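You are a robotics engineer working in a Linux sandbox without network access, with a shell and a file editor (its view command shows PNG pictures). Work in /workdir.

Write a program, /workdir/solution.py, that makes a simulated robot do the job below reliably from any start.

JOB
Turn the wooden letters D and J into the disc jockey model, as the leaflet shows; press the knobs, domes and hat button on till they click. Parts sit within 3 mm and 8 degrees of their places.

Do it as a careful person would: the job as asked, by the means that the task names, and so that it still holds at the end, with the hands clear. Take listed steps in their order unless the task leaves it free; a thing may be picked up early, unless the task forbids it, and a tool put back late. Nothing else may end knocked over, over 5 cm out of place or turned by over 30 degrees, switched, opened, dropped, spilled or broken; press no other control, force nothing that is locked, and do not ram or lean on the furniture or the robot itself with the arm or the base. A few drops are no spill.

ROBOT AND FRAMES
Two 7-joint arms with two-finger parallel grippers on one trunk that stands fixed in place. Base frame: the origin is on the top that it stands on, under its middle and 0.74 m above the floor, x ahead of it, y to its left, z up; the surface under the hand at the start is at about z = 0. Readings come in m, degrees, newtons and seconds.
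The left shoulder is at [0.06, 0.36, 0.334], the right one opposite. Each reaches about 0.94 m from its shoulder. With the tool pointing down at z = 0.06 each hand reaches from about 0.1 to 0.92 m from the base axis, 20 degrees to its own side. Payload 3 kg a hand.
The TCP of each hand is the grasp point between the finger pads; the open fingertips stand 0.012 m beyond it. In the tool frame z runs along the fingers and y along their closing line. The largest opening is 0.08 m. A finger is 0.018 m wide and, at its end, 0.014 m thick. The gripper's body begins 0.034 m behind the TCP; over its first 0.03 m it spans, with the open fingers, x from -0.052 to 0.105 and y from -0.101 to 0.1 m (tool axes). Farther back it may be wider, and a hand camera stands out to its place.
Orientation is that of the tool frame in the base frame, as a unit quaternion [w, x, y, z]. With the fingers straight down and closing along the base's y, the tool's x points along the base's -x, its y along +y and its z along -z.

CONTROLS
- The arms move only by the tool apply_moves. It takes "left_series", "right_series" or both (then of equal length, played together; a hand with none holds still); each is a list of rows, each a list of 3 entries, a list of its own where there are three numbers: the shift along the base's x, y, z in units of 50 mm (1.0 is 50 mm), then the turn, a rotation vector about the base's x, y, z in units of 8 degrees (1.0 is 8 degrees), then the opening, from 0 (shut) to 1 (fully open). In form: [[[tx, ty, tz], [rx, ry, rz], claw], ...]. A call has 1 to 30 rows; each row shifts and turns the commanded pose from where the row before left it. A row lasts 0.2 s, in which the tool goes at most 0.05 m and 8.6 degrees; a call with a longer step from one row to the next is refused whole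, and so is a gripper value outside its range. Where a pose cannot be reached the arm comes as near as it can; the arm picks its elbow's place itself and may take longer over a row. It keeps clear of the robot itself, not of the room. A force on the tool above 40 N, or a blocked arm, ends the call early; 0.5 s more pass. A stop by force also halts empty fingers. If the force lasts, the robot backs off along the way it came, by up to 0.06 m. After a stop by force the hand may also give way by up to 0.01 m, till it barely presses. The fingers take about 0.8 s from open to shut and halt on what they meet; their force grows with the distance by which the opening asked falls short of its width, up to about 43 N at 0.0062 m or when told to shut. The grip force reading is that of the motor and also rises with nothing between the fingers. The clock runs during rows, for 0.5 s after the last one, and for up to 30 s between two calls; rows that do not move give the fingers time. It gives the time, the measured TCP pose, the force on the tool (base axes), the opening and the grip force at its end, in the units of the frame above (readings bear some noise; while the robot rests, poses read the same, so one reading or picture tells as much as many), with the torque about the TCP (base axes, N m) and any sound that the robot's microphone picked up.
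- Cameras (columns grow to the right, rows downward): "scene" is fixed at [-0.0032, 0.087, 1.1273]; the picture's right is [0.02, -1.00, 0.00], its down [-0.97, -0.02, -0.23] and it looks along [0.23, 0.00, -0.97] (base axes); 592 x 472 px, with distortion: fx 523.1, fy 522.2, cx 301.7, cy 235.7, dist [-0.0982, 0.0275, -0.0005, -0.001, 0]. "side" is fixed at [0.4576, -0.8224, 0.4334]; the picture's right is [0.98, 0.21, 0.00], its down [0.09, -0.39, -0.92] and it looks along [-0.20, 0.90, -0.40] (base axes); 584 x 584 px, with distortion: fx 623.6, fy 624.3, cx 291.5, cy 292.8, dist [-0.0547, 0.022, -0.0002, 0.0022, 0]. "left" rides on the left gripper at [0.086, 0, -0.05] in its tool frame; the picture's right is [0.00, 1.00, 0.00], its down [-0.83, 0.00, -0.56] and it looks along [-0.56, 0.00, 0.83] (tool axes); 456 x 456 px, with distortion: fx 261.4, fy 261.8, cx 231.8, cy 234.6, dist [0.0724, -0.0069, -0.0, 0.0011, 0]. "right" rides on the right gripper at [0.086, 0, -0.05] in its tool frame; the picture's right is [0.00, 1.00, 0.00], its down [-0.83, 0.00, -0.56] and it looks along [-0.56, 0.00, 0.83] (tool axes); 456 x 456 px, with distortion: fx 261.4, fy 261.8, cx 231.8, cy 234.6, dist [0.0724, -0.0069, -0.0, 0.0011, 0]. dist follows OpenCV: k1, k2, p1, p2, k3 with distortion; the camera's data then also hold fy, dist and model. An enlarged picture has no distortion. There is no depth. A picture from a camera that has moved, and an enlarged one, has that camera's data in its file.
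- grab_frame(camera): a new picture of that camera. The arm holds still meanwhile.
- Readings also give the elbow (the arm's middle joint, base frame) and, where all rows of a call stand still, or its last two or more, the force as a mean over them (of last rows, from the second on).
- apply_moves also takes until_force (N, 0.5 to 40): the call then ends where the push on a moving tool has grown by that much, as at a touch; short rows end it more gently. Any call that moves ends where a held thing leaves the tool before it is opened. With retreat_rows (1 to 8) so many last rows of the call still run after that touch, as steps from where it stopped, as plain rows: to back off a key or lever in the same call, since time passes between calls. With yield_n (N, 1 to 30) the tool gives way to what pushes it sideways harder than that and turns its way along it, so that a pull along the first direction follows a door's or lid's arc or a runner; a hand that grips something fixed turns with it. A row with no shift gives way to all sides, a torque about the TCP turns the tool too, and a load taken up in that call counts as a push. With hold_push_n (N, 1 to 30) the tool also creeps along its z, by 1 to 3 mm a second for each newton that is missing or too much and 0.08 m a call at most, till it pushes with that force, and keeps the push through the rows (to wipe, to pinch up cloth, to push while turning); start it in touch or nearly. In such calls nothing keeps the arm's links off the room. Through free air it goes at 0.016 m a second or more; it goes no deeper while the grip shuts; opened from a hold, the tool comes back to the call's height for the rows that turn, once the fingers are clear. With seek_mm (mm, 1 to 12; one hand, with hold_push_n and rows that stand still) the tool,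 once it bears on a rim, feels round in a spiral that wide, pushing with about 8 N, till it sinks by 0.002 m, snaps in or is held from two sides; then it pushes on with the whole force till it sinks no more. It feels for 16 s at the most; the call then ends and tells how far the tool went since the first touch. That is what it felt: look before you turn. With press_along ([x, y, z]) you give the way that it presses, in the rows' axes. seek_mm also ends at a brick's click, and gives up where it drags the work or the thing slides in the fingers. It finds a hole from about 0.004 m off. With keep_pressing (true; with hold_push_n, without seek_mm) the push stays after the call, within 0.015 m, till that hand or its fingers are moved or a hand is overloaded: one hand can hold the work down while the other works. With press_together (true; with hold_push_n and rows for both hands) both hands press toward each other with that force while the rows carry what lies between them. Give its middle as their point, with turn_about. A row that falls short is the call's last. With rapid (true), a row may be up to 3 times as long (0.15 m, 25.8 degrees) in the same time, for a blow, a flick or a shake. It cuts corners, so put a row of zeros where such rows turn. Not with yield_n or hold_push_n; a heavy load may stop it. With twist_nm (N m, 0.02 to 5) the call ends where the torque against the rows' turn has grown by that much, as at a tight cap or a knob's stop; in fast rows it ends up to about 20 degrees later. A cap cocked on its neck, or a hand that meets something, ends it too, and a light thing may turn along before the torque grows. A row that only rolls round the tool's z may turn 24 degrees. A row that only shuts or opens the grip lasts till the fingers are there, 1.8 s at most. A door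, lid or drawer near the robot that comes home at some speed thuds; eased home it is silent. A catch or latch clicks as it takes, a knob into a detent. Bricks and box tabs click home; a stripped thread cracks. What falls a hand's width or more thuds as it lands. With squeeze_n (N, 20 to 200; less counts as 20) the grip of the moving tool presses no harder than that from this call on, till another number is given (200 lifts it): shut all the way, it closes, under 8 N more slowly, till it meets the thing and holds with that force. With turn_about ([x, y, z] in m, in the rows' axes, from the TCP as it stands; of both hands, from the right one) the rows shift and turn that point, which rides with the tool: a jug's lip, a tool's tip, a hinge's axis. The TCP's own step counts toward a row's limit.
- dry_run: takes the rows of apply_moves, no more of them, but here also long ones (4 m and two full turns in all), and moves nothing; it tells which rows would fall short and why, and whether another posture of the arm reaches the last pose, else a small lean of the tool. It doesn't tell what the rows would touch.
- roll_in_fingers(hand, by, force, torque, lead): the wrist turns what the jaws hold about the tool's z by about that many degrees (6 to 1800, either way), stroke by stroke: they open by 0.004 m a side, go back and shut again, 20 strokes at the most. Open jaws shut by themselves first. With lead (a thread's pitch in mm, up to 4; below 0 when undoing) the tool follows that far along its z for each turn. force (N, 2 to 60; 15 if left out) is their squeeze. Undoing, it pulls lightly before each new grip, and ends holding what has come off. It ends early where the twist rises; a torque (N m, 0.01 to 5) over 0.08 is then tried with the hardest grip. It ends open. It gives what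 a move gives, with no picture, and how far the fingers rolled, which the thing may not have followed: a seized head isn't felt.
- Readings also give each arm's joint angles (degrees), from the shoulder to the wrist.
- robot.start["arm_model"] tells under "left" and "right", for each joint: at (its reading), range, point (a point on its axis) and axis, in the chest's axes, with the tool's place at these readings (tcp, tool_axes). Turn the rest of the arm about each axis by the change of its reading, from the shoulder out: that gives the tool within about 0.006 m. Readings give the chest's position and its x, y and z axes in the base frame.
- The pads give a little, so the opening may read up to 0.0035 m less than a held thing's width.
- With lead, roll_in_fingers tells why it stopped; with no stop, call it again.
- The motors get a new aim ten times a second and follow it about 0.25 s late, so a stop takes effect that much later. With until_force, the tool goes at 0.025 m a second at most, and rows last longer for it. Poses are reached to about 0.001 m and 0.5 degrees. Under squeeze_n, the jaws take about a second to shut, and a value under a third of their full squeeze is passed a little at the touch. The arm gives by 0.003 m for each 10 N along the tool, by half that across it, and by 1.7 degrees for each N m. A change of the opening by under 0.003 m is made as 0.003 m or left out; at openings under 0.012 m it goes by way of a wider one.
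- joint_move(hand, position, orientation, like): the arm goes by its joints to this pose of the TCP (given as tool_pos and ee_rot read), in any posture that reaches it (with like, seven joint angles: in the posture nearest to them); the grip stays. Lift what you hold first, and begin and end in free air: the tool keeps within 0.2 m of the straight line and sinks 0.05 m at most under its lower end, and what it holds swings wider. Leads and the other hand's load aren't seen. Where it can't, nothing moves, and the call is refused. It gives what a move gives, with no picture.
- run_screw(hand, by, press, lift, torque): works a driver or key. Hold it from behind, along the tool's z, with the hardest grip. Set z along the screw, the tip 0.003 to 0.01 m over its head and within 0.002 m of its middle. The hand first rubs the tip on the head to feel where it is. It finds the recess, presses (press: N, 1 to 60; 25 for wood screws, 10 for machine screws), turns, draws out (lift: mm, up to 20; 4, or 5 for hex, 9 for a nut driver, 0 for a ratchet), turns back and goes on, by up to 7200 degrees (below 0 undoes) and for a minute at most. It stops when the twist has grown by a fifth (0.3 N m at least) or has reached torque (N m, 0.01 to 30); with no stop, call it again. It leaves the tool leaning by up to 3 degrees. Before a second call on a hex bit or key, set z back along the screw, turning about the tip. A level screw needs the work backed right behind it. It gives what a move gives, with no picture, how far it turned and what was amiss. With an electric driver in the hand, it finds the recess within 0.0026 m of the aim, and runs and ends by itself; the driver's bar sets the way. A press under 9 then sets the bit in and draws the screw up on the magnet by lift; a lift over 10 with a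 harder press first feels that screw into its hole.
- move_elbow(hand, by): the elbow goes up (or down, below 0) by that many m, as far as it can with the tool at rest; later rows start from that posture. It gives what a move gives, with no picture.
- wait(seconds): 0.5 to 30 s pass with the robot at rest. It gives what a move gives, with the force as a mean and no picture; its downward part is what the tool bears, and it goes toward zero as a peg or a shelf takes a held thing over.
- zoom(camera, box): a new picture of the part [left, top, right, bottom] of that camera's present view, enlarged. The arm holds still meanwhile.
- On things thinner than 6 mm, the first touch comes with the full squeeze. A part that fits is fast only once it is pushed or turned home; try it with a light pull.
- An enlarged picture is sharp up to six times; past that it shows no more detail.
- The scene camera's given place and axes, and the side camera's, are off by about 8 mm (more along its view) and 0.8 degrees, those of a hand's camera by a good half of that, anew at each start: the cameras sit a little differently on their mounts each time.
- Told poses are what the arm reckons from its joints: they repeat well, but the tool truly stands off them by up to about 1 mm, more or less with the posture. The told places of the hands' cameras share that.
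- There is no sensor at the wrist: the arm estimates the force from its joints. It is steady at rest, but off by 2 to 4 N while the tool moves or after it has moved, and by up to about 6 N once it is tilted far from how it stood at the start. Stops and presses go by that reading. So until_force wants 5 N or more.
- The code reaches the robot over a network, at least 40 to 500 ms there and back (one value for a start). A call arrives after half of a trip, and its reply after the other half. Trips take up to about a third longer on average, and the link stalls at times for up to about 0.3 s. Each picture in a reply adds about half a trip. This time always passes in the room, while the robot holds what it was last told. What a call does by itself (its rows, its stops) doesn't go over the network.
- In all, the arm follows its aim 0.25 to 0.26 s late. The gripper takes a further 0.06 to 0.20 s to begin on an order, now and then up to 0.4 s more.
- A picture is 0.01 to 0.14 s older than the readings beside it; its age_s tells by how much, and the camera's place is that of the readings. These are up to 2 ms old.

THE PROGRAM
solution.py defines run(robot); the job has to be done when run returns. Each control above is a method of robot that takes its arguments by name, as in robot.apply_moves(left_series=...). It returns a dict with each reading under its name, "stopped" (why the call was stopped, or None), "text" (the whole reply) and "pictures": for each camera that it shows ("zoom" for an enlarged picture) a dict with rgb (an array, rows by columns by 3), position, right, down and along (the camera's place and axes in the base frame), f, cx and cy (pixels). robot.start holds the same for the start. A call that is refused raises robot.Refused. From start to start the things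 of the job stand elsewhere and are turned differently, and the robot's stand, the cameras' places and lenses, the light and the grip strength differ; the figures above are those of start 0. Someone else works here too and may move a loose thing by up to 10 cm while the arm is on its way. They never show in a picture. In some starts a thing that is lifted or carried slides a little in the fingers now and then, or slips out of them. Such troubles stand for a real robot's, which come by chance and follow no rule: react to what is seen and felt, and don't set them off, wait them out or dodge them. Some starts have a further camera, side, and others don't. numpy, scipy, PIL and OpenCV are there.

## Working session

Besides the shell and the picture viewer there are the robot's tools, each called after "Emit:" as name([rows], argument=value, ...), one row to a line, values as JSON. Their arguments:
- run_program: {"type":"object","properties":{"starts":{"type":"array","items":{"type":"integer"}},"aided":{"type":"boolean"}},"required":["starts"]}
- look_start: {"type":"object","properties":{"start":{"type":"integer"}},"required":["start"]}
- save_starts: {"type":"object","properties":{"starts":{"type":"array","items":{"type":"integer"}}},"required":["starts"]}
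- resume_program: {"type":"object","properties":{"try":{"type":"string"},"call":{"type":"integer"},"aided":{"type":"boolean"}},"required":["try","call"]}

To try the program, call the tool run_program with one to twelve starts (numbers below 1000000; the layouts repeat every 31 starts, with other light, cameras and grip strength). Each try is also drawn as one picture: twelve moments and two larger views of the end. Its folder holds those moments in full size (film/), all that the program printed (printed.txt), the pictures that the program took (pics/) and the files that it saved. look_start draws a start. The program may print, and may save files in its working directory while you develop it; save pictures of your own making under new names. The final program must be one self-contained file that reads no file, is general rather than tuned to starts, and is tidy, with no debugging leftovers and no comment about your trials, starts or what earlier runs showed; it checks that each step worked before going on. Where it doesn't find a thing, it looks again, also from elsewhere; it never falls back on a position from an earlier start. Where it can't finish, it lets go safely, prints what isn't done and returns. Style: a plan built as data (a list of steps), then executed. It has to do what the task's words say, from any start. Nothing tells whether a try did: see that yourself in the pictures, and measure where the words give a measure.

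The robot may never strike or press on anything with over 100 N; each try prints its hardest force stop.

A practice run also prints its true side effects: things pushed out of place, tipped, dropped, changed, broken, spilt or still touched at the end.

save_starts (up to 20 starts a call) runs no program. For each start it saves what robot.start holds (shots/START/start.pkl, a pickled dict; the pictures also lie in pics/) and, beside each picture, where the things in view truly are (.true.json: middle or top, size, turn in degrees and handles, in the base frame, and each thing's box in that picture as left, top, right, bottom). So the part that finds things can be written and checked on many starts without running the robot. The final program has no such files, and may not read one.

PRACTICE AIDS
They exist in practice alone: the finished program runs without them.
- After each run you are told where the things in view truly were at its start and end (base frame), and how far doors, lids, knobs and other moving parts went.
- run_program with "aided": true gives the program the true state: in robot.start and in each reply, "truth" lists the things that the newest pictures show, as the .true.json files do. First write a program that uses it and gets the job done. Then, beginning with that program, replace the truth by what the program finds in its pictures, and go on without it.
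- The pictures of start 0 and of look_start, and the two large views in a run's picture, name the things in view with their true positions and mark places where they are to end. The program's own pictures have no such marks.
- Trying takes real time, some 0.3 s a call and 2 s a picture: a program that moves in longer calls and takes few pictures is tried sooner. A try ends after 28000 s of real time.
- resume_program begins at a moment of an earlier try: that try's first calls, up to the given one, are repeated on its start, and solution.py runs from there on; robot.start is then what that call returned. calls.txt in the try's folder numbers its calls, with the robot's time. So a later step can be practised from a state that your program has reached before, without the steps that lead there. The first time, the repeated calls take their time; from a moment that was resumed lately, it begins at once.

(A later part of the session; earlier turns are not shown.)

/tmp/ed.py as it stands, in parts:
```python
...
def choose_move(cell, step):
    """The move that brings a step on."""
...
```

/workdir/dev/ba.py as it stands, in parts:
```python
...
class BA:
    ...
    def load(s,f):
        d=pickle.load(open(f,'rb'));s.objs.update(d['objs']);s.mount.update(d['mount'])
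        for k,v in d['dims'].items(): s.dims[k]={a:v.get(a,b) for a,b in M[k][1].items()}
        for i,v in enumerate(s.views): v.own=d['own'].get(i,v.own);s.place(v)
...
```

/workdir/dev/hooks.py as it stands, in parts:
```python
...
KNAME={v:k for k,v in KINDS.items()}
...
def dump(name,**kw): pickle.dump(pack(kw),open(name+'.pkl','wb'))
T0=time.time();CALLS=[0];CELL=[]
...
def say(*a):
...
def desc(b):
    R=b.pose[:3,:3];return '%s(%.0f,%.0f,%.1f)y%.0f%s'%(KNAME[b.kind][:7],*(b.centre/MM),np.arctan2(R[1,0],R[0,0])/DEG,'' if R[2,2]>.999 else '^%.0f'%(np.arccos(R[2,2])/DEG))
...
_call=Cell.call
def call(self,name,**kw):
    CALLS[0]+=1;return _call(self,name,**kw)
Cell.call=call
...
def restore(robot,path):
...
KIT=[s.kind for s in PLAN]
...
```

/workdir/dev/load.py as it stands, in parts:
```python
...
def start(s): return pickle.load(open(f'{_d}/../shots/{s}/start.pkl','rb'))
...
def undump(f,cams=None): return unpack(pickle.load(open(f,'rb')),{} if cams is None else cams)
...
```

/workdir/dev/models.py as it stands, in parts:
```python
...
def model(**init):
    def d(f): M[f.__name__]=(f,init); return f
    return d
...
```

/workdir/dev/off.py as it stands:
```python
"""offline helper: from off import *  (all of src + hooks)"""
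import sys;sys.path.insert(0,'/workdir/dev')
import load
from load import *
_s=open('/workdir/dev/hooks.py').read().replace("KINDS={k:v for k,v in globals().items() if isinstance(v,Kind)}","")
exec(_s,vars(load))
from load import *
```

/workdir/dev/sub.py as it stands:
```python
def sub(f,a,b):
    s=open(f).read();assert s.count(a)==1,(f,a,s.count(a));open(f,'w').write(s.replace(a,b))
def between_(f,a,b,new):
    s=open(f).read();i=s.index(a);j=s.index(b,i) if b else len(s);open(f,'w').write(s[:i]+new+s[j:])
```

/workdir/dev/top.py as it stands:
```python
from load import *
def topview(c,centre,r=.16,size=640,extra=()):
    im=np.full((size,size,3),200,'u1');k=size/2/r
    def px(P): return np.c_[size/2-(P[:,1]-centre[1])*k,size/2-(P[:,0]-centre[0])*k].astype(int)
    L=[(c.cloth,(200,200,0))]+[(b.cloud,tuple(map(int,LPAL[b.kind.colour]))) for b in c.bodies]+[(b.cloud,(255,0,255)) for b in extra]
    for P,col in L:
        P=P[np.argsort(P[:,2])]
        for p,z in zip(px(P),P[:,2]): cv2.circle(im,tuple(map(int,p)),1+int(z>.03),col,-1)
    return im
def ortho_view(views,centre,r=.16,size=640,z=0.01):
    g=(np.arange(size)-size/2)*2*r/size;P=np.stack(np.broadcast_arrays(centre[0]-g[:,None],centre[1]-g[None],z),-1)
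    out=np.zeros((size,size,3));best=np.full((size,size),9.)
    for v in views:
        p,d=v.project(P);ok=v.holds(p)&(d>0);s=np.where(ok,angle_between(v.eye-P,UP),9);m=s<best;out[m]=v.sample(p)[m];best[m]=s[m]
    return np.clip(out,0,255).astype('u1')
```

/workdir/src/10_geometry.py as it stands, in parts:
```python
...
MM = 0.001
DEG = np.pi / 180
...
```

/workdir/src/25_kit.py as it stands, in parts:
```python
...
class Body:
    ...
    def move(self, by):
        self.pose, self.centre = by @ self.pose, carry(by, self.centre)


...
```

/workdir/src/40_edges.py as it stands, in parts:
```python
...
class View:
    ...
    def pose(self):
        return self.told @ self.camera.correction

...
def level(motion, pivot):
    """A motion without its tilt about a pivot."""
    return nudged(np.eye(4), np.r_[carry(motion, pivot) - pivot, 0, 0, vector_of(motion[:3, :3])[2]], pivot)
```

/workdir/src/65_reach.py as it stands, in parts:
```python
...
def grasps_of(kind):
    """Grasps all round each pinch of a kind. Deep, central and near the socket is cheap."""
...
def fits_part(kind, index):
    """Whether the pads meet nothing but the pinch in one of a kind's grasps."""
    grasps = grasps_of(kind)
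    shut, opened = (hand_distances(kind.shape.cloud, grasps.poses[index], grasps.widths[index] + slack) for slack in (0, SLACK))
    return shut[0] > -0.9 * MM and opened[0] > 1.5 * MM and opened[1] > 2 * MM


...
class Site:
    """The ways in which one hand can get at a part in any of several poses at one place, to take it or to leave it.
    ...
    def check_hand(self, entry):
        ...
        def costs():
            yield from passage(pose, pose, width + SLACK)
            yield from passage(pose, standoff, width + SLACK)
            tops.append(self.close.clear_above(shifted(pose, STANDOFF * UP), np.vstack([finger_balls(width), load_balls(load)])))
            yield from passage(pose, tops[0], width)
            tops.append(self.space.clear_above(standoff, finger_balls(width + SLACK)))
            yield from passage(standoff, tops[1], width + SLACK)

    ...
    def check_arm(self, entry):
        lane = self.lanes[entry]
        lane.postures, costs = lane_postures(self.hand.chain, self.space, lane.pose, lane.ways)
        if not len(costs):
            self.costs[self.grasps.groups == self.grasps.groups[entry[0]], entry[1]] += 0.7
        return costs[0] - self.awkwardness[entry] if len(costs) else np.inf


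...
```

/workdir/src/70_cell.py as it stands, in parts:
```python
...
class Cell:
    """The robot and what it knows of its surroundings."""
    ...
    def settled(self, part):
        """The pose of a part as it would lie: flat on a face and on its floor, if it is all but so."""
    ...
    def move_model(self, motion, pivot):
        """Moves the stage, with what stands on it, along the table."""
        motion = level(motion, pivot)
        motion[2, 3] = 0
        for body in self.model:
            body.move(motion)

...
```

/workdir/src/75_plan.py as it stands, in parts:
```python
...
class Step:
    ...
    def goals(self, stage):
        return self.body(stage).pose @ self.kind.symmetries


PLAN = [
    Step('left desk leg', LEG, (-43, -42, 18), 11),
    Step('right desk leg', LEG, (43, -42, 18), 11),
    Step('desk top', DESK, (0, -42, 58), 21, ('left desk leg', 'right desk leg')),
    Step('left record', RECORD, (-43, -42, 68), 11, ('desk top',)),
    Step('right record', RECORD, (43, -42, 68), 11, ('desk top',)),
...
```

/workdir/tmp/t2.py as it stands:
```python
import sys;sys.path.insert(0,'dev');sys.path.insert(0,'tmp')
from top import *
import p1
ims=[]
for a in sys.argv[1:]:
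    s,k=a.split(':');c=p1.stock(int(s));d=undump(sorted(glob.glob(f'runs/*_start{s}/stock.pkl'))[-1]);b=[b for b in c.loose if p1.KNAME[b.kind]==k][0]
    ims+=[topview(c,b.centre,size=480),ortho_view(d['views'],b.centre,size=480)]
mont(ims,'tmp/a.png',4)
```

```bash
    """The lane along which a hand can leave its load in one of some poses, or None."""
    grasp = Grasps.single(inverse(hand.load.pose), hand.load_width)
    for least_gap in (LEAST_GAP, -1 * MM):
        lanes = best_lanes([Site(hand, hand.load, goals, grasp, True, least_gap)])[1]
        if lanes:
            return lanes[0]


def lane_aside(hand):
    """A lane that leaves the load on a free spot: on a face if that can be, else as it hangs from the fingers."""
    hanging = hand.load.moved(frame(TOOL_DOWN))
    lowest = min(hanging.cloud[:, 2].min(), -FINGER_BOXES[0, 1, 2] - 2 * MM)
    rests = [] if hand.load_in_doubt else [rest for rest in hand.load.kind.rests if rest[2, 2] > -0.5]
    for rest in rests + [shifted(hanging.pose, -lowest * UP)]:
        for spot in hand.cell.free_spots(hand.load, 4):
            if lane := lane_to(hand, resting_poses(spot, rest)):
                return lane
    raise NoWay('there is no room to put the part down')


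def plan_press(cell, part):
    """A hand, and its lane, to bring the shut fingertips just over the top of a round part."""
    leans = np.array([0, 15, -15, 30, -30, 45, -45]) * DEG
    rots = TOOL_DOWN @ turn(1, leans)
    tips = np.c_[-np.sign(leans) * FINGER_BOXES[0, 1, 0], 0 * leans, np.full(len(leans), FINGER_BOXES[0, 1, 2])]
    poses = frame(rots, (part.shape.high[2] + PRESS_HOVER) * Z - (rots @ tips[..., None])[..., 0])
    grasps = Grasps(poses, 0 * leans, 2 * np.abs(leans), np.arange(len(leans)))
    options = [(best_lanes([Site(hand, part, part.pose @ part.kind.symmetries, grasps, False)]), hand) for hand in cell.hands]
    (_, lanes), hand = min(options, key=lambda option: option[0][0] + 0.5 * option[1].parked)
    if not lanes:
        raise NoWay('there is no way to press on the part')
    return hand, lanes[0]
''';open(f,'w').write(s)
f='dev/hooks.py'
sub(f,"import pickle,time,os,types","import pickle,time,os,types,traceback")
sub(f,"def say(*a): print('[%4.0f|%4.0f|%d]'%(CELL[0].reply['time'],time.time()-T0,CALLS[0]),*a,flush=True)",
"""LOG=[None]
def say(*a):
    if LOG[0] is None: LOG[0]=open('log.txt','a') if '/runs/' in os.getcwd() else __import__('sys').stdout
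    print('[%4.0f|%4.0f|%4.0f|%d]'%(CELL[0].reply['time'],time.time()-T0,time.process_time(),CALLS[0]),*a,flush=True,file=LOG[0])""")
sub(f,"dump('cp_'+name,calls=CALLS[0],","dump('cp_'+name,calls=CALLS[0],clicked=[s.name for s,v in c.clicked.items() if v],")
sub(f,"    for h,s in zip(c.hands,d['hands']):\n","    c.clicked={s:s.name in d.get('clicked',[s.name]) for s in PLAN}\n    for h,s in zip(c.hands,d['hands']):\n        h.calibrated=True\n")
sub(f,"def keep(view,bodies,others):\n","def keep(view,bodies,others):\n    if '/runs/' not in os.getcwd(): return\n")
s=open(f).read()+'''def resumed(robot):
    r=open('/workdir/tmp/resume.txt').read().split()
    return r and restore(robot,'/workdir/runs/%s/cp_%s.pkl'%tuple(r[:2]))
''';open(f,'w').write(s)
EOF
PYTHONPATH=dev python /tmp/ed.py
cat > dev/build.sh <<'EOF'
#!/bin/bash
# build.sh dev [files] -> development solution.py (with hooks, #F lines dropped); build.sh -> final program (#D lines dropped)
cd /workdir
if [ $# = 0 ]; then cat src/[1-9]*.py | grep -v '#D$' | sed 's/  #F$//' > solution.py
else shift; : > tmp/resume.txt; cat src/[1-9]*.py dev/hooks.py "$@" | grep -v '#F$' > solution.py; fi
python -c "compile(open('/workdir/solution.py').read(),'s','exec')" && wc -l solution.py
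EOF
cat > dev/res.sh <<'EOF'
#!/bin/bash
# res.sh run_dir checkpoint [files]: prepares a resume and prints the call number
cd /workdir; a=$1; b=$2; shift; shift; dev/build.sh dev "$@"; echo $a $b > tmp/resume.txt; python -c "import pickle;print('call',pickle.load(open('runs/$a/cp_$b.pkl','rb'))['calls'])"
EOF
dev/res.sh 026_start10 s10; grep -n "heard" runs/026_start10/printed.txt | head -3; cat dev/offl.py; python -m pyflakes solution.py | head -20; df -h /workdir | tail -1
```

```text
2884 solution.py
call 417
51:[ 473| 235|280]    pushed None [-1.13  1.67  3.04] mm [ 0.4 -0.1  0.1] deg [-3.7 -1.9 16.7] [-0.13 -0.17  0.13] ['heard: snap']
69:[ 504| 294|306]    pushed None [-0.34  0.09  3.9 ] mm [ 0.5 -0.3  0.4] deg [-3.7  1.8 16.4] [ 0.03 -0.35  0.07] ['heard: snap', 'stops so far: 1, the hardest at 48 N']
"""python dev/offl.py run starts... : identification on the saved survey views only"""
import sys;sys.path.insert(0,'/workdir/dev')
from cmp import *
import types,time
KIT=[LEG,LEG,DESK,RECORD,RECORD,MIXER,KNOB,KNOB,TROUSERS,SHIRT,REACHING_ARM,RAISED_ARM,HEAD,HAT,HEADPHONES,BUTTON,SPEAKER,SPEAKER,DOME,DOME]
def offcell(s,d):
    c=Cell(types.SimpleNamespace(start=start(s)));c.corner=d['corner'];c.look=lambda *a,**k:[]
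    c.hands[0].camera=d['views'][0].camera;c.hands[1].camera=d['views'][-1].camera;return c
if __name__=='__main__':
  for s in map(int,sys.argv[2:]):
    t0=time.time();d=undump(f'/workdir/runs/{sys.argv[1]}_start{s}/stock.pkl');c=offcell(s,d);ok=c.find_furniture(d['views']);m=c.take_stock(KIT,d['views']+d['close'])
    print(s,ok,[KNAME[k] for k in m],cmp(s%31,c.loose+c.model),round(time.time()-t0))
/dev/vda        252G  3.3G   78G   5% /
python3.13: No module named pyflakes
```

Emit:
resume_program(try="026_start10", call=417)

```text
refused: call: 1 to 416 in that try
```

```bash
cd /workdir; tail -4 runs/026_start10/calls.txt | cut -c1-200; wc -l runs/026_start10/calls.txt; head -3 runs/026_start10/printed.txt | cut -c1-200; grep -n "== " runs/026_start10/printed.txt; sed -n '338,342p;366,370p' runs/026_start10/calls.txt | cut -c1-150
```

```text
413 678.8 s apply_moves
414 680.9 s apply_moves
415 681.1 s zoom
416 682.1 s apply_moves
416 runs/026_start10/calls.txt
[ 345|  66|198] == right record
[ 345|  78|198] take RECORD(235,349,9.8)y85 right cost 2.49 w 42 lean 30/30
[ 373|  96|207]    watch [-1.12  0.65 -0.49] mm [-1.  -0.6  0.6] deg share 0.95 last 0.95 of 182 sd [0.34 0.35 0.37]
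1:[ 345|  66|198] == right record
18:[ 403| 139|229] == mixer
36:[ 444| 194|257] == rear knob
54:[ 479| 259|285] == front knob
72:[ 511| 317|311] == trousers
89:[ 556| 371|340] == shirt
107:[ 605| 428|368] == reaching arm
134:[ 682| 517|417] == raised arm
338 555.1 s apply_moves
339 555.3 s zoom
340 556.5 s apply_moves
341 564.4 s apply_moves
342 567.1 s joint_move
366 603.4 s apply_moves
367 603.6 s zoom
368 604.6 s apply_moves
369 609.2 s apply_moves
370 612.2 s joint_move
```

```bash
cd /workdir; python - <<'EOF'
import sys;sys.path.insert(0,'dev')
from sub import *
sub('dev/hooks.py',"    CALLS[0]+=1;return _call(self,name,**kw)","""    try: r=_call(self,name,**kw)
    except self.robot.Refused as e: say('   refused',name,str(e)[:90]);raise
    CALLS[0]+=1;return r""")
import pickle
f='runs/026_start10/cp_s10.pkl';d=pickle.load(open(f,'rb'));d['calls']=416;pickle.dump(d,open(f,'wb'))
EOF
dev/res.sh 026_start10 s10
```

```text
2886 solution.py
call 416
```

Emit:
resume_program(try="026_start10", call=416)

```text
start 10: the program ran to its end; ended at 1344 s after 411 calls; force stops 1, the hardest at 42 N; side effects: none; picture: runs/027_start10/film.png
truly, at the start (base frame, m): model stage middle [0.341, 0.004, 0.015], turned 180.0 degrees; toy speaker middle [0.49, 0.378, 0.039], turned -156.0 degrees; desk leg middle [0.338, 0.495, 0.031], turned -90.0 degrees; toy record middle [0.235, 0.349, 0.011], turned 138.0 degrees; toy speaker middle [0.44, 0.225, 0.041], turned -90.0 degrees; desk leg middle [0.361, 0.372, 0.037], turned -27.0 degrees; toy record middle [0.431, 0.289, 0.011], turned 25.0 degrees; desk top middle [0.305, 0.352, 0.015], turned -90.0 degrees; mixer block middle [0.225, 0.487, 0.011], turned -170.0 degrees; trouser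 block middle [0.256, 0.134, 0.028], turned -8.0 degrees; shirt block middle [0.248, -0.24, 0.03], turned -94.0 degrees; reaching arm middle [0.27, -0.351, 0.012], turned 114.0 degrees; raised arm middle [0.3, -0.094, 0.018], turned 155.0 degrees; j-shaped head middle [0.138, -0.113, 0.031], turned 58.0 degrees; d-shaped hat middle [0.339, -0.263, 0.031], turned 174.0 degrees; toy headphones middle [0.419, -0.188, 0.017], turned -32.0 degrees
truly, at the end (base frame, m): model stage middle [0.341, 0.005, 0.015], turned 180.0 degrees; toy speaker middle [0.437, -0.025, 0.053], turned 179.0 degrees; desk leg middle [0.384, 0.047, 0.049], turned -164.0 degrees; toy record middle [0.298, 0.047, 0.073], turned -140.0 degrees; toy speaker middle [0.245, -0.025, 0.053], turned -180.0 degrees; desk leg middle [0.298, 0.047, 0.049], turned -68.0 degrees; toy record middle [0.384, 0.047, 0.073], turned 43.0 degrees; desk top middle [0.341, 0.047, 0.067], turned 0.0 degrees; mixer block middle [0.342, 0.047, 0.079], turned -179.0 degrees; trouser block middle [0.341, -0.019, 0.046], turned 0.0 degrees; shirt block middle [0.341, -0.019, 0.088], turned 180.0 degrees; reaching arm middle [0.376, 0.003, 0.093], turned 180.0 degrees; raised arm middle [0.302, -0.019, 0.11], turned 180.0 degrees; j-shaped head middle [0.342, -0.019, 0.134], turned 180.0 degrees; d-shaped hat middle [0.342, -0.019, 0.182], turned 0.0 degrees; toy headphones middle [0.342, -0.019, 0.164], turned 0.0 degrees
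solution.py:2565: RuntimeWarning: invalid value encountered in arccos
  say('take', desc(move.part), hand.side, 'cost %.2f' % move.cost, 'w %.0f' % (lane.width / MM), 'lean %.0f/%.0f' % tuple(np.arccos(-l.pose[2, 2]) / DEG for l in move.lanes))  #D
The disc jockey model is complete.
```

```bash
cd /workdir; grep -v "watch\|   load" runs/027_start10/log.txt | cut -c1-210
```

```text
[ 682| 502|   1|416] == raised arm 0
[ 682| 508|   7|416] take RAISED_(300,-94,18.0)y155^47 left cost 2.98 w 10 lean 15/60
[ 708| 533|   7|426]    miss [ 0.09  0.57 -0.15] mm [0.1 0.  0. ] deg width 9.5 force 26 [-1.   0.3  3.4]
[ 724| 562|   8|439]    push 9 True [-0.92 -0.27 -0.29] mm [-0.4 -0.1  0. ] deg [-0.5 -1.3  3.6] ['stops so far: 1, the hardest at 42 N']
[ 729| 570|   8|443]    verify raised arm [ 0.63 -0.22  1.48] mm [ 0.2 -4.5  0.6] deg views 1 share 0.90 of 116 colour 0.89 rival 0.23
[ 729| 570|   9|443] == J head 0
[ 729| 576|  14|443] take HEAD(138,-112,29.6)y58 left cost 0.99 w 20 lean 0/0
[ 747| 592|  14|453]    miss [-0.46 -0.24  0.27] mm [0.1 0.  0.2] deg width 19.2 force 26 [-0.2  0.6  2.5]
[ 763| 626|  16|466]    push 9 True [-0.   -0.21  1.23] mm [0.  0.1 0.1] deg [-1.6  1.4  3.5] ['stops so far: 1, the hardest at 42 N']
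[ 768| 635|  16|470]    verify J head [0.01 0.13 0.92] mm [-0.  -0.2 -0.4] deg views 1 share 0.90 of 189 colour 0.85 rival 0.59
[ 768| 635|  16|470] == D hat 0
[ 768| 636|  17|470] take HAT(339,-264,29.0)y-6 right cost 1.01 w 20 lean 15/15
[ 788| 654|  17|482]    miss [ 0.47 -0.78  0.09] mm [-0.2  0.2 -0.1] deg width 19.8 force 26 [0.4 0.4 2.1]
[ 804| 701|  19|494]    push 9 True [0.77 0.57 0.39] mm [ 0.2 -0.  -0.1] deg [-2.2 -1.4 -1.8] ['stops so far: 1, the hardest at 42 N']
[ 809| 709|  19|498]    verify D hat [0.45 0.39 0.05] mm [ 0.2 -0.7 -0.1] deg views 1 share 0.97 of 181 colour 0.86 rival 0.00
[ 809| 709|  19|498] == headphones 0
[ 809| 710|  20|498] take HEADPHO(419,-188,16.8)y-32^94 right cost 2.53 w 68 lean 5/90
[ 823| 725|  20|508]    miss [-0.4   0.55 -0.32] mm [-0.2  0.1  0.1] deg width 67.6 force 26 [-0.4 -0.3 -0.2]
[ 844| 767|  22|522]    push 9 True [ 0.27 -0.14  0.5 ] mm [ 0.4 -0.   0.1] deg [-2.7  1.2  0.8] ['stops so far: 1, the hardest at 42 N']
[ 848| 774|  23|526]    verify headphones [0.11 0.06 0.02] mm [ 0.  -0.1 -0.1] deg views 1 share 0.96 of 392 colour 0.84 rival 0.00
[ 848| 774|  23|526] == hat button 0
[ 848| 775|  23|526] take BUTTON(553,-286,6.1)y-178 right cost 0.76 w 15 lean 0/0
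[ 866| 792|  24|537]    miss [-0.11 -0.34  0.26] mm [-0.1 -0.1  0.1] deg width 14.2 force 26 [1.3 0.2 1.4]
[ 880| 827|  26|549]    push 9 True [0.87 0.99 0.29] mm [ 0.2 -0.2  0.3] deg [ 0.5 -1.2  2.3] ['heard: snap', 'stops so far: 1, the hardest at 42 N']
[ 885| 835|  26|553]    verify hat button [-0.35 -0.08  0.71] mm [ 0.6 -1.   0.4] deg views 1 share 0.89 of 81 colour 0.99 rival 0.00
[ 885| 836|  26|553] == left speaker 0
[ 885| 839|  29|553] take SPEAKER(490,379,38.9)y-156^9 left cost 1.42 w 40 lean 24/15
[ 907| 861|  29|565]    miss [-0.16 -0.77  0.2 ] mm [-0.2  0.3 -0.1] deg width 40.0 force 26 [-2.3  1.   0.7]
[ 926| 897|  30|579]    push 9 True [ 0.77 -0.3   1.76] mm [-0.  -0.   0.1] deg [-2.2  0.7  3.1] ['stops so far: 1, the hardest at 42 N']
[ 930| 903|  31|583]    verify left speaker [ 0.15 -0.35  0.76] mm [ 0.  -0.1  0. ] deg views 1 share 0.98 of 255 colour 0.95 rival 1.02
[ 941| 914|  31|590]    verify left speaker [ 0.35 -0.27  0.94] mm [ 0.1 -0.   0. ] deg views 3 share 0.93 of 981 colour 0.94 rival 0.71
[ 941| 914|  32|590] == right speaker 0
[ 941| 918|  35|590] take SPEAKER(440,225,40.9)y-90 right cost 2.36 w 40 lean 15/15
[ 969| 942|  36|604]    miss [ 0.5   0.12 -0.35] mm [ 0.   0.  -0.3] deg width 40.0 force 26 [-0.6 -0.8  2.4]
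[ 979| 957|  37|610]    dry every row is in reach 0.8838266218760599 [ 1.84 -0.43 -0.75 -2.78 -0.82  2.39  1.76]
[ 990| 980|  38|617]    push 9 True [-1.2   0.24  1.97] mm [-0.1  0.1  0.4] deg [-1.8  0.  -1.3] ['stops so far: 1, the hardest at 42 N']
[ 995| 987|  38|621]    verify right speaker [-0.98  0.13  0.88] mm [ 0.1  0.2 -0. ] deg views 1 share 0.95 of 257 colour 0.91 rival 1.05
[1006| 999|  39|628]    verify right speaker [-0.86  0.18  0.71] mm [ 0.  0. -0.] deg views 3 share 0.97 of 995 colour 0.79 rival 0.69
[1006| 999|  39|628] == left dome 0
[1006|1009|  49|628] take DOME(374,280,18.5)y90 left cost 0.95 w 24 lean 15/15
[1037|1034|  50|640]    miss [-0.51 -0.29  0.43] mm [0.1 0.  0.1] deg width 22.7 force 26 [-0.6  0.7  2. ]
[1053|1066|  51|654]    push 9 True [ 0.1  -0.24  1.83] mm [-0.3  0.2 -0.1] deg [-1.   1.6  3.9] ['stops so far: 1, the hardest at 42 N']
[1055|1076|  51|655]    push 18 False [ 0.4  -0.4  -0.78] mm [-0.  -0.2 -0.1] deg [-3.1  5.  17.4] ['heard: snap', 'stops so far: 1, the hardest at 42 N']
[1061|1090|  51|660]    verify left dome [0.17 0.34 2.03] mm [ 0.5  0.6 -0.5] deg views 1 share 0.75 of 100 colour 0.98 rival 0.00
[1061|1090|  51|660] == right dome 0
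[1061|1099|  60|660] take DOME(163,204,12.4)y-28 right cost 1.90 w 24 lean 15/15
[1093|1126|  60|674]    miss [ 0.32 -0.23  0.33] mm [0.2 0.1 0.3] deg width 23.2 force 26 [0.8 0.  0.3]
[1101|1141|  61|680]    dry every row is in reach 0.46939146248147756 [ 1.17 -0.09 -0.15 -2.84 -0.66  2.86  1.38]
[1108|1162|  61|687]    push 9 True [-0.25  0.58  1.59] mm [-0.1 -0.2 -0.1] deg [-0.5 -0.8  0.9] ['stops so far: 1, the hardest at 42 N']
[1110|1172|  61|688]    push 18 True [ 0.1  -0.1   0.09] mm [0. 0. 0.] deg [-3.1 -2.6  2.8] ['heard: snap', 'stops so far: 1, the hardest at 42 N']
[1115|1180|  62|692]    verify right dome [-0.17  0.23  1.34] mm [ 0.1  0.9 -0.5] deg views 1 share 0.94 of 99 colour 0.98 rival 0.00
[1126|1192|  63|699]    model [ 0.91 -0.1   0.21] mm [-0.   0.  -0.2] deg share 0.86 of 8855
[1126|1192|  64|699]    verify right dome [-0.43  0.19  0.34] mm [1.3 1.2 0.6] deg views 3 share 0.90 of 266 colour 0.95 rival 0.00
[1126|1192|  64|699]    verify left dome [ 0.09 -0.29  0.78] mm [-1.5 -0.8 -0.5] deg views 2 share 0.88 of 218 colour 1.00 rival 0.00
[1126|1193|  64|699]    verify hat button [0.64 0.25 0.44] mm [-0.1 -0.3  0.3] deg views 3 share 0.89 of 236 colour 1.00 rival 0.00
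[1126|1193|  64|699]    verify raised arm [ 0.34 -0.38  0.44] mm [-0.8 -3.4 -0.5] deg views 3 share 0.92 of 226 colour 0.86 rival 0.17
[1126|1193|  65|699]    verify reaching arm [ 0.02 -0.5   0.94] mm [-4.3  0.8 -0.3] deg views 3 share 0.90 of 313 colour 0.92 rival 0.16
[1126|1193|  65|699]    verify front knob [ 0.66 -0.07  0.19] mm [-0.3 -1.5 -0.2] deg views 3 share 0.93 of 232 colour 0.88 rival 0.00
[1126|1194|  65|699]    verify rear knob [ 0.09 -0.75  1.82] mm [0.  0.6 0.2] deg views 1 share 0.40 of 89 colour 0.07 rival 0.00
[1140|1207|  66|704]    verify rear knob [ 0.09 -0.75  1.82] mm [0.  0.6 0.2] deg views 1 share 0.40 of 89 colour 0.07 rival 0.00
[1147|1214|  67|708]    verify rear knob [-0.   -0.84  2.34] mm [ 1.3  1.6 -0.1] deg views 2 share 0.31 of 163 colour 0.06 rival 0.00
[1147|1214|  67|708]    verify right record [ 0.35 -0.07 -0.45] mm [ 0.2 -1.7 -0.5] deg views 2 share 0.91 of 356 colour 0.89 rival 0.00
[1147|1214|  67|708]    verify left record [-0.38 -0.11  1.03] mm [-1.1  1.2 -0.6] deg views 3 share 0.88 of 512 colour 0.63 rival 0.00
[1147|1214|  67|708] review [0.341 0.006 0.   ]
[1158|1225|  69|714]    model [-0.   -0.15  0.25] mm [-0.  -0.  -0.1] deg share 0.84 of 8409
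[1158|1226|  69|714]    verify right dome [-0.16 -0.31  0.29] mm [-0.7 -0.4  0.8] deg views 2 share 0.92 of 208 colour 0.99 rival 0.00
[1158|1226|  69|714]    verify left dome [0.13 0.11 0.64] mm [ 1.1 -0.2 -0.3] deg views 3 share 0.88 of 259 colour 0.99 rival 0.00
[1166|1234|  70|718]    verify hat button [0.67 0.59 1.08] mm [ 0.7 -0.2  0.6] deg views 2 share 0.89 of 151 colour 0.96 rival 0.00
[1166|1234|  71|718]    verify raised arm [ 1.02 -0.37  0.56] mm [ 0.3 -4.7 -0.2] deg views 2 share 0.93 of 226 colour 0.92 rival 0.10
[1166|1235|  71|718]    verify reaching arm [ 0.11 -0.6   1.09] mm [-4.4  0.3 -0.4] deg views 3 share 0.91 of 270 colour 0.92 rival 0.11
[1166|1235|  71|718]    verify front knob [0.48 0.09 0.58] mm [ 0.7 -0.9  0.6] deg views 3 share 0.94 of 243 colour 0.93 rival 0.00
[1166|1235|  72|718]    verify right record [ 0.22 -0.35 -0.64] mm [-0.6  0.2 -0.3] deg views 3 share 0.86 of 535 colour 0.75 rival 0.00
[1166|1235|  72|718]    verify left record [-0.15 -0.02  0.48] mm [ 0.1  1.2 -0.1] deg views 2 share 0.88 of 345 colour 0.64 rival 0.00
[1166|1236|  72|718] review table ['KNOB']
[1211|1288|  75|762]    model [-0.03  0.05  1.01] mm [-0.   0.1  0.1] deg share 0.86 of 14599
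[1211|1289|  76|762]    verify right dome [-0.21 -0.01  1.52] mm [-0.5  0.2  0.2] deg views 5 share 0.90 of 497 colour 0.99 rival 0.00
[1211|1290|  77|762]    verify left dome [-0.07 -0.05  2.  ] mm [ 0.3  0.  -0.3] deg views 3 share 0.88 of 278 colour 1.00 rival 0.00
[1211|1290|  77|762]    verify hat button [0.67 0.22 1.05] mm [-0.4 -0.5 -0.2] deg views 2 share 0.93 of 142 colour 1.00 rival 0.00
[1211|1290|  77|762]    verify raised arm [ 0.76 -0.19  1.54] mm [ 0.1 -4.7 -0.4] deg views 4 share 0.92 of 393 colour 0.88 rival 0.22
[1211|1291|  78|762]    verify reaching arm [ 0.04 -0.79  1.69] mm [-4.5  1.  -0.2] deg views 3 share 0.94 of 342 colour 0.98 rival 0.24
[1211|1291|  78|762]    verify front knob [ 0.59 -0.01  1.37] mm [ 1.2 -0.5 -1.1] deg views 5 share 0.92 of 423 colour 0.83 rival 0.00
[1211|1292|  78|762]    verify right record [ 0.05 -0.22  0.63] mm [ 1.1 -0.7  0.8] deg views 4 share 0.84 of 777 colour 0.78 rival 0.00
[1211|1292|  79|762]    verify left record [-0.33 -0.11  1.52] mm [0.2 1.3 0.1] deg views 4 share 0.87 of 628 colour 0.67 rival 0.00
[1211|1297|  84|762]    examine KNOB(600,433,7.0)y-51^90 views 4 share 0.92 colour 0.93 rival 0.93
[1240|1319|  86|769]    examine KNOB(600,433,7.0)y71^89 views 6 share 0.91 colour 0.93 rival 0.86
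[1240|1320|  86|769] == rear knob 0
[1240|1324|  90|769] take KNOB(600,433,7.0)y71^89 left cost 0.69 w 14 lean 0/0
[1258|1339|  90|778]    miss [-0.56  0.23 -0.62] mm [ 0.  -0.4 -0.1] deg width 13.3 force 26 [-1.4  0.5  1.8]
[1271|1364|  91|786]    push 5 True [ 0.13 -0.42 -1.08] mm [-0.2  0.2  0. ] deg [-1.6  0.9  2.5] ['stops so far: 1, the hardest at 42 N']
[1277|1370|  91|790] == rear knob 1
[1277|1373|  94|790] take KNOB(377,220,13.0)y-90^88 left cost 3.82 w 14 lean nan/90
[1294|1387|  94|799]    miss [ 0.75  0.41 -1.19] mm [ 0.1 -0.3  0.1] deg width 13.3 force 26 [-1.3  0.2  2.1]
[1313|1434|  95|812]    push 9 True [ 0.27 -0.4   0.94] mm [-0.5 -0.  -0.1] deg [-1.5 -0.2  3.5] ['stops so far: 1, the hardest at 42 N']
[1314|1446|  95|813]    push 18 False [ 0.1  -0.9  -3.06] mm [ 0.  -0.  -0.2] deg [-3.2 -1.  15.2] ['heard: snap', 'stops so far: 1, the hardest at 42 N']
[1321|1465|  95|818]    verify rear knob [ 0.15 -0.21  1.47] mm [-1.3 -0.1  0. ] deg views 1 share 0.97 of 79 colour 0.76 rival 0.00
[1334|1479|  97|824]    model [-0.27 -0.18  0.79] mm [-0.   0.  -0.2] deg share 0.81 of 8871
[1334|1480|  97|824]    verify rear knob [ 0.4  -0.25  1.52] mm [-0.5  0.8 -0.2] deg views 2 share 0.85 of 159 colour 0.86 rival 0.00
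[1334|1480|  97|824]    verify right dome [-0.49 -0.37  2.33] mm [-1.5  0.9  0.6] deg views 2 share 0.86 of 212 colour 1.00 rival 0.00
[1334|1480|  98|824]    verify left dome [ 0.34 -0.1   1.86] mm [-0.  -1.1  0.8] deg views 3 share 0.89 of 313 colour 1.00 rival 0.00
[1334|1480|  98|824]    verify hat button [0.81 0.04 1.2 ] mm [-0.9  0.  -0.1] deg views 3 share 0.88 of 238 colour 1.00 rival 0.00
[1334|1480|  98|824]    verify raised arm [ 0.74 -0.35  1.36] mm [-0.7 -4.1  0. ] deg views 2 share 0.90 of 229 colour 0.89 rival 0.38
[1334|1481|  98|824]    verify reaching arm [-0.03 -0.66  1.72] mm [-4.6  1.1 -0.3] deg views 2 share 0.91 of 236 colour 0.90 rival 0.34
[1334|1481|  99|824]    verify front knob [ 0.21 -0.1   0.91] mm [ 1.  -0.6  1.4] deg views 3 share 0.88 of 239 colour 0.80 rival 0.00
[1334|1481|  99|824]    verify right record [ 0.03 -0.21 -0.02] mm [-1.6 -0.6  0.5] deg views 3 share 0.85 of 524 colour 0.73 rival 0.00
[1334|1481|  99|824]    verify left record [-0.46 -0.03  1.36] mm [-1.7  1.5 -0.1] deg views 2 share 0.81 of 370 colour 0.70 rival 0.00
[1344|1487|  99|827] END []
```

View /workdir/runs/027_start10/film.png

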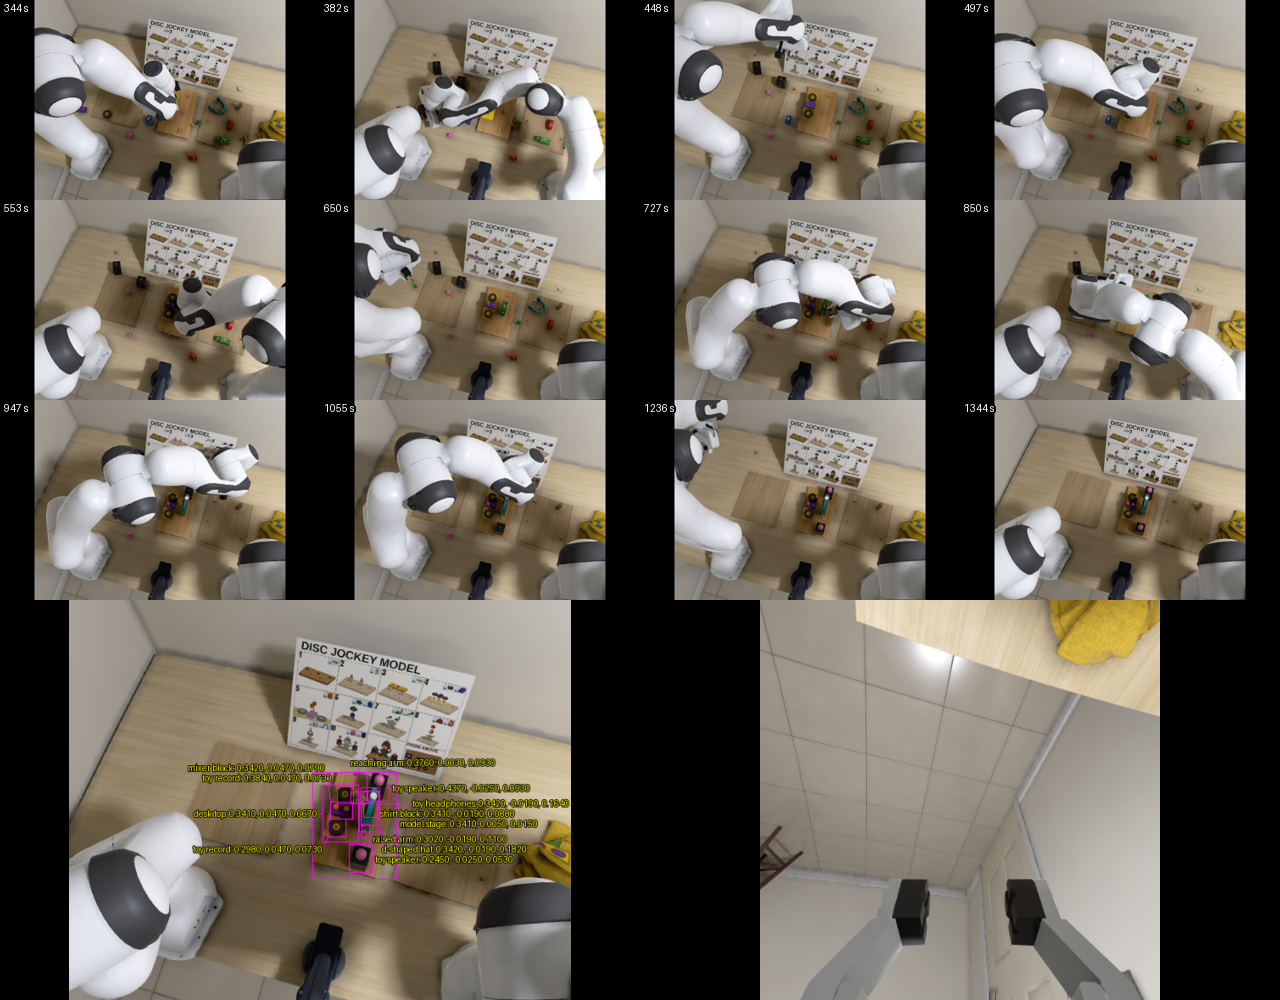

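```bash
cd /workdir
python - <<'EOF'
import sys;sys.path.insert(0,'dev')
from sub import *
sub('src/70_cell.py','''        """Moves the stage, with what stands on it, along the table."""
        motion = level(motion, pivot)
        motion[2, 3] = 0
        for body in self.model:
            body.move(motion)''','''        for body in self.model:
            body.move(level(motion, pivot))''')
sub('src/80_work.py',"np.arccos(-l.pose[2, 2]) / DEG","np.arccos(np.clip(-l.pose[2, 2], -1, 1)) / DEG")
EOF
cat > tmp/p1.py <<'EOF'
import sys;sys.path.insert(0,'/workdir/dev')
from off import *
def lean(p): return np.arccos(np.clip(-p[2,2],-1,1))/DEG
def stock(s):
    cps=sorted([f for f in glob.glob('/workdir/runs/*/cp_stock.pkl') if int(f.split('start')[1].split('/')[0])%31==s]) if s<31 else sorted(glob.glob(f'/workdir/runs/*_start{s}/cp_stock.pkl'))
    if cps: return restore(None,cps[-1])
    d=undump(sorted(glob.glob(f'/workdir/runs/*_start{s}/stock.pkl'))[-1]);c=Cell(types.SimpleNamespace(start=start(s)));c.corner=d['corner']
    c.loose,c.model,c.furniture,c.cloth=d['loose'],d['model'],d['furniture'],d['cloth'];c.doubt=.012
    return c
def show(m): return 'none' if not m.lanes else '%s %.2f w%.0f lean %.0f/%.0f'%(m.hand.side[0],m.cost,m.lanes[0].width/MM,*(lean(l.pose) for l in m.lanes))
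def upto(c,name):
    for st in PLAN:
        if st.name==name: return st
        P=[b for b in c.loose if b.kind is st.kind]
        if P: c.loose.remove(P[0])
        c.model.append(st.body(c.model[0]))
if __name__=='__main__':
  for a in sys.argv[1:]:
    s=int(a);c=stock(s);T0=time.time();out=[]
    for st in PLAN:
        t0=time.time();txt='';bad=False;part=None
        if not any(b.kind is st.kind for b in c.loose): out.append('  %s MISSING'%st.name)
        else:
          for k in range(5):
            try: m=choose_move(c,st)
            except Setback: txt+=' NONE '+' '.join(desc(b) for b in c.loose if b.kind is st.kind);bad=True;c.loose.remove([b for b in c.loose if b.kind is st.kind][0]);break
            txt+=' | '+desc(m.part)+' '+show(m);c.loose.remove(m.part);bad|=m.cost>3 or not m.direct
            if m.direct: break
            c.loose.append(m.lanes[1].part)
          if bad or len(sys.argv)==2: out.append('  %-14s %s  %.0fs'%(st.name,txt,time.time()-t0))
        c.model.append(st.body(c.model[0]))
    print('layout',s,'%.0fs'%(time.time()-T0));print('\n'.join(out),flush=True)
EOF
export OMP_NUM_THREADS=1; (timeout 560 python tmp/p1.py 0 1 2 3 4 5 6 7 > tmp/o1.txt 2>&1 &  timeout 560 python tmp/p1.py 8 9 11 12 13 14 21 27 > tmp/o2.txt 2>&1; wait); cat tmp/o1.txt tmp/o2.txt
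```

```text
layout 0 204s
  desk top        | DESK(256,403,14.3)y-90 l 3.96 w54 lean 45/45  6s
  right record    NONE RECORD(34,500,3.7)y157  45s
  reaching arm    NONE REACHIN(206,-285,11.9)y-90  32s
  raised arm      NONE RAISED_(486,-145,8.6)y-124^90  8s
  hat button      | BUTTON(264,-66,7.5)y-144^89 l 1.35 w15 lean 15/15 | BUTTON(380,-40,7.8)y-90^90 l 2.00 w15 lean 30/60  4s
  left speaker    | SPEAKER(391,458,41.0)y105 l 1.08 w44 lean 15/15 | SPEAKER(400,-0,35.3)y180 r 1.84 w40 lean 0/0  28s
  right speaker   | SPEAKER(443,350,38.7)y-103^9 l 1.40 w44 lean 6/15 | SPEAKER(400,-0,35.3)y-150 l 1.69 w40 lean 30/30  8s
layout 1 119s
  mixer           | MIXER(77,192,9.6)y-148 r 2.36 w28 lean 15/15 | MIXER(380,280,10.8)y180 l 0.99 w48 lean 0/0  13s
  reaching arm    | REACHIN(258,-524,12.3)y-92 r 3.20 w10 lean 30/30  1s
  raised arm      NONE RAISED_(220,-44,7.9)y-174^90  8s
  J head          | HEAD(184,-242,25.7)y-68 l 12.42 w20 lean 45/45  13s
layout 2 146s
  right desk leg  | LEG(78,494,31.1)y-49 l 3.03 w24 lean 60/60  5s
  desk top        | DESK(255,402,14.1)y-90 l 3.75 w54 lean 45/45  5s
  reaching arm    | REACHIN(206,-286,12.2)y-90 l 3.59 w10 lean 30/30  2s
  raised arm      NONE RAISED_(118,-96,7.9)y-75^90  22s
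  right speaker   | SPEAKER(502,359,35.4)y-93 l 1.22 w40 lean 15/15 | SPEAKER(500,-300,35.3)y-60 r 1.87 w40 lean 30/30  6s
layout 8 144s
  desk top        | DESK(305,552,14.5)y-90 l 3.31 w54 lean 15/15  7s
  right record    NONE RECORD(196,340,4.9)y-2^4  43s
  mixer           | MIXER(191,633,14.5)y-100^9 l 6.12 w48 lean 9/0  3s
  trousers        | TROUSER(536,-96,11.0)y94^91 r 3.47 w38 lean 15/75 | TROUSER(380,-60,34.3)y180 r 1.00 w38 lean 15/15  10s
  reaching arm    | REACHIN(140,-125,5.3)y15 l 3.51 w10 lean 15/15  3s
  raised arm      NONE RAISED_(87,115,8.4)y-82^89  12s
  right speaker   | SPEAKER(569,529,34.7)y-124 l 0.94 w44 lean 15/15 | SPEAKER(340,-80,41.3)y-150 r 2.35 w44 lean 45/45  10s
layout 9 117s
  mixer           | MIXER(209,276,10.3)y-85 r 4.13 w48 lean 45/45  7s
  reaching arm    | REACHIN(260,-556,11.0)y12 r 3.16 w10 lean 15/15  2s
  raised arm      NONE RAISED_(182,-59,7.7)y-131^90  20s
layout 11 93s
  reaching arm    | REACHIN(276,-447,13.9)y-84 r 3.33 w10 lean 30/30  2s
  raised arm      NONE RAISED_(408,-186,8.6)y19^90  7s
  right speaker   | SPEAKER(141,90,34.9)y111 l 12.34 w40 lean 15/15  6s
layout 12 120s
  desk top        | DESK(254,403,17.0)y-90 l 3.38 w54 lean 44/45  8s
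  left record     | RECORD(173,434,14.7)y134^4 l 3.99 w42 lean 57/60  7s
  right record MISSING
  mixer           | MIXER(126,541,13.4)y5 l 3.50 w48 lean 45/45  4s
  shirt           | SHIRT(199,-273,29.4)y-1 l 6.27 w72 lean 45/45  21s
  reaching arm    NONE REACHIN(214,-330,11.3)y71^14  12s
  raised arm      NONE RAISED_(520,-206,8.8)y-173^90  11s
  hat button MISSING
```

```bash
cd /workdir; cat > tmp/p2.py <<'EOF'
import sys;sys.path.insert(0,'/workdir/tmp')
from p1 import *
from collections import defaultdict
def feas(site,g):
    """0 sieve,1 hand,2 arm,3 ok"""
    best=0
    for j in np.argsort(site.costs[g])[:6]:
        if not np.isfinite(site.costs[g,j]): break
        best=max(best,1)
        if np.isfinite(site.check_hand((g,j))):
            best=2
            if np.isfinite(site.check_arm((g,j))): return 3
    return best
for a in sys.argv[1:]:
    s,name=a.split(':');c=stock(int(s));st=upto(c,name);G=grasps_of(st.kind)
    fit=np.array([fits_part(st.kind,i) for i in range(len(G.costs))])
    for part in [b for b in c.loose if b.kind is st.kind]:
      print(a,desc(part),'grasps',len(fit),'fit',fit.sum())
      for h in c.hands:
        A=Site(h,part,c.settled(part)@part.kind.symmetries,G,False);B=Site(h,part,st.goals(c.model[0]),G,True)
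        R=defaultdict(list)
        for g in np.nonzero(fit&np.isfinite(A.costs.min(1)))[0][:400]:
            fa=feas(A,g);R[(G.groups[g]//48,round(lean(A.poses[A.best(g)])),round(lean(B.poses[g,0])))].append((fa,feas(B,g)))
        print(' ',h.side,'; '.join('p%d %d/%d %s'%(*k,sorted(set(v))[-2:]) for k,v in R.items()).replace(', ',''))
EOF
export OMP_NUM_THREADS=1; python tmp/p2.py '0:raised arm' '9:raised arm' '0:reaching arm' & python - <<'EOF'
import sys;sys.path.insert(0,'/workdir/tmp')
from p1 import *
for k in dict.fromkeys(KIT): print(KNAME[k],[tuple(r[2,:3].round(2).tolist()) for r in k.rests])
EOF
wait; python tmp/t2.py 0:RAISED_ARM 9:RAISED_ARM 0:REACHING_ARM 8:RAISED_ARM
```

```text
LEG [(-0.0, -0.0, 1.0), (-0.0, -1.0, 0.0)]
DESK [(0.0, 0.0, 1.0), (-0.0, 1.0, 0.0), (-0.0, -1.0, 0.0), (-0.0, -0.0, -1.0)]
RECORD [(0.0, 0.0, 1.0), (-0.0, -1.0, 0.0), (-0.0, -0.0, -1.0)]
MIXER [(-0.0, 0.0, 1.0), (-1.0, 0.0, 0.0), (1.0, 0.0, 0.0), (-0.0, 1.0, 0.0), (-0.0, -1.0, 0.0), (-0.49, 0.0, -0.87), (0.49, 0.0, -0.87)]
KNOB [(0.0, 0.0, 1.0), (-0.0, -1.0, 0.0), (-0.0, -0.0, -1.0)]
TROUSERS [(-0.0, -0.0, 1.0), (-1.0, 0.0, 0.0), (1.0, 0.0, 0.0), (0.0, 1.0, -0.0), (0.0, -1.0, -0.0)]
SHIRT [(0.0, 0.0, 1.0), (0.0, 1.0, 0.0), (-0.0, -1.0, 0.0)]
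REACHING_ARM [(-0.0, 0.0, 1.0), (-0.92, 0.4, 0.0), (0.95, -0.31, -0.0), (0.0, 0.03, -1.0)]
RAISED_ARM [(-0.28, 0.0, 0.96), (-0.24, 0.97, 0.02), (-0.24, -0.97, 0.02), (0.72, 0.0, -0.69)]
HEAD [(0.0, 0.0, 1.0), (0.0, 1.0, 0.0), (0.0, -1.0, 0.0), (-1.0, 0.0, 0.0), (0.95, 0.0, -0.32), (-0.38, 0.0, -0.93)]
HAT [(-0.0, 0.0, 1.0), (-0.0, -1.0, 0.0), (-0.0, 1.0, 0.0), (0.8, 0.0, -0.6), (-0.8, 0.0, -0.6)]
HEADPHONES [(0.0, 1.0, -0.08), (0.0, -1.0, -0.08), (0.95, 0.0, -0.31), (-0.95, 0.0, -0.31), (-0.01, 0.0, -1.0)]
BUTTON [(0.0, 0.0, 1.0), (-0.0, -1.0, 0.0), (-0.0, -0.0, -1.0)]
SPEAKER [(-0.0, -0.0, 1.0), (0.0, -1.0, 0.0), (1.0, 0.0, 0.0), (-1.0, 0.0, 0.0), (-0.0, 1.0, -0.0), (-0.0, 0.4, -0.92), (-0.0, -0.4, -0.92), (0.37, 0.0, -0.93), (-0.37, 0.0, -0.93)]
DOME [(-0.0, -0.0, 1.0), (-0.0, -1.0, 0.0), (-0.0, -0.0, -1.0)]
0:raised arm RAISED_(486,-145,8.6)y-124^90 grasps 7392 fit 3990
  left p1 56/90 [(10)]; p1 41/90 [(10)]; p1 26/90 [(10)]
  right p1 56/90 [(10)]; p1 41/90 [(10)]; p1 26/90 [(10)]
9:raised arm RAISED_(182,-59,7.7)y-131^90 grasps 7392 fit 3990
  left p1 56/90 [(10)]; p1 41/90 [(10)]; p4 3/90 [(10)(30)]; p4 15/105 [(10)(30)]
  right p1 56/90 [(10)]; p1 41/90 [(10)]; p4 3/90 [(30)(32)]; p4 15/105 [(10)(30)]
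0:reaching arm REACHIN(206,-285,11.9)y-90 grasps 8736 fit 3528
  left p0 0/0 [(11)]; p0 30/30 [(11)]; p0 45/45 [(11)]; p2 0/0 [(12)(13)]; p5 30/30 [(13)]; p5 0/0 [(23)]; p5 15/15 [(13)]
  right p0 0/0 [(11)]; p0 45/45 [(11)]; p2 0/0 [(13)]; p5 0/0 [(23)]; p5 15/15 [(13)]
```

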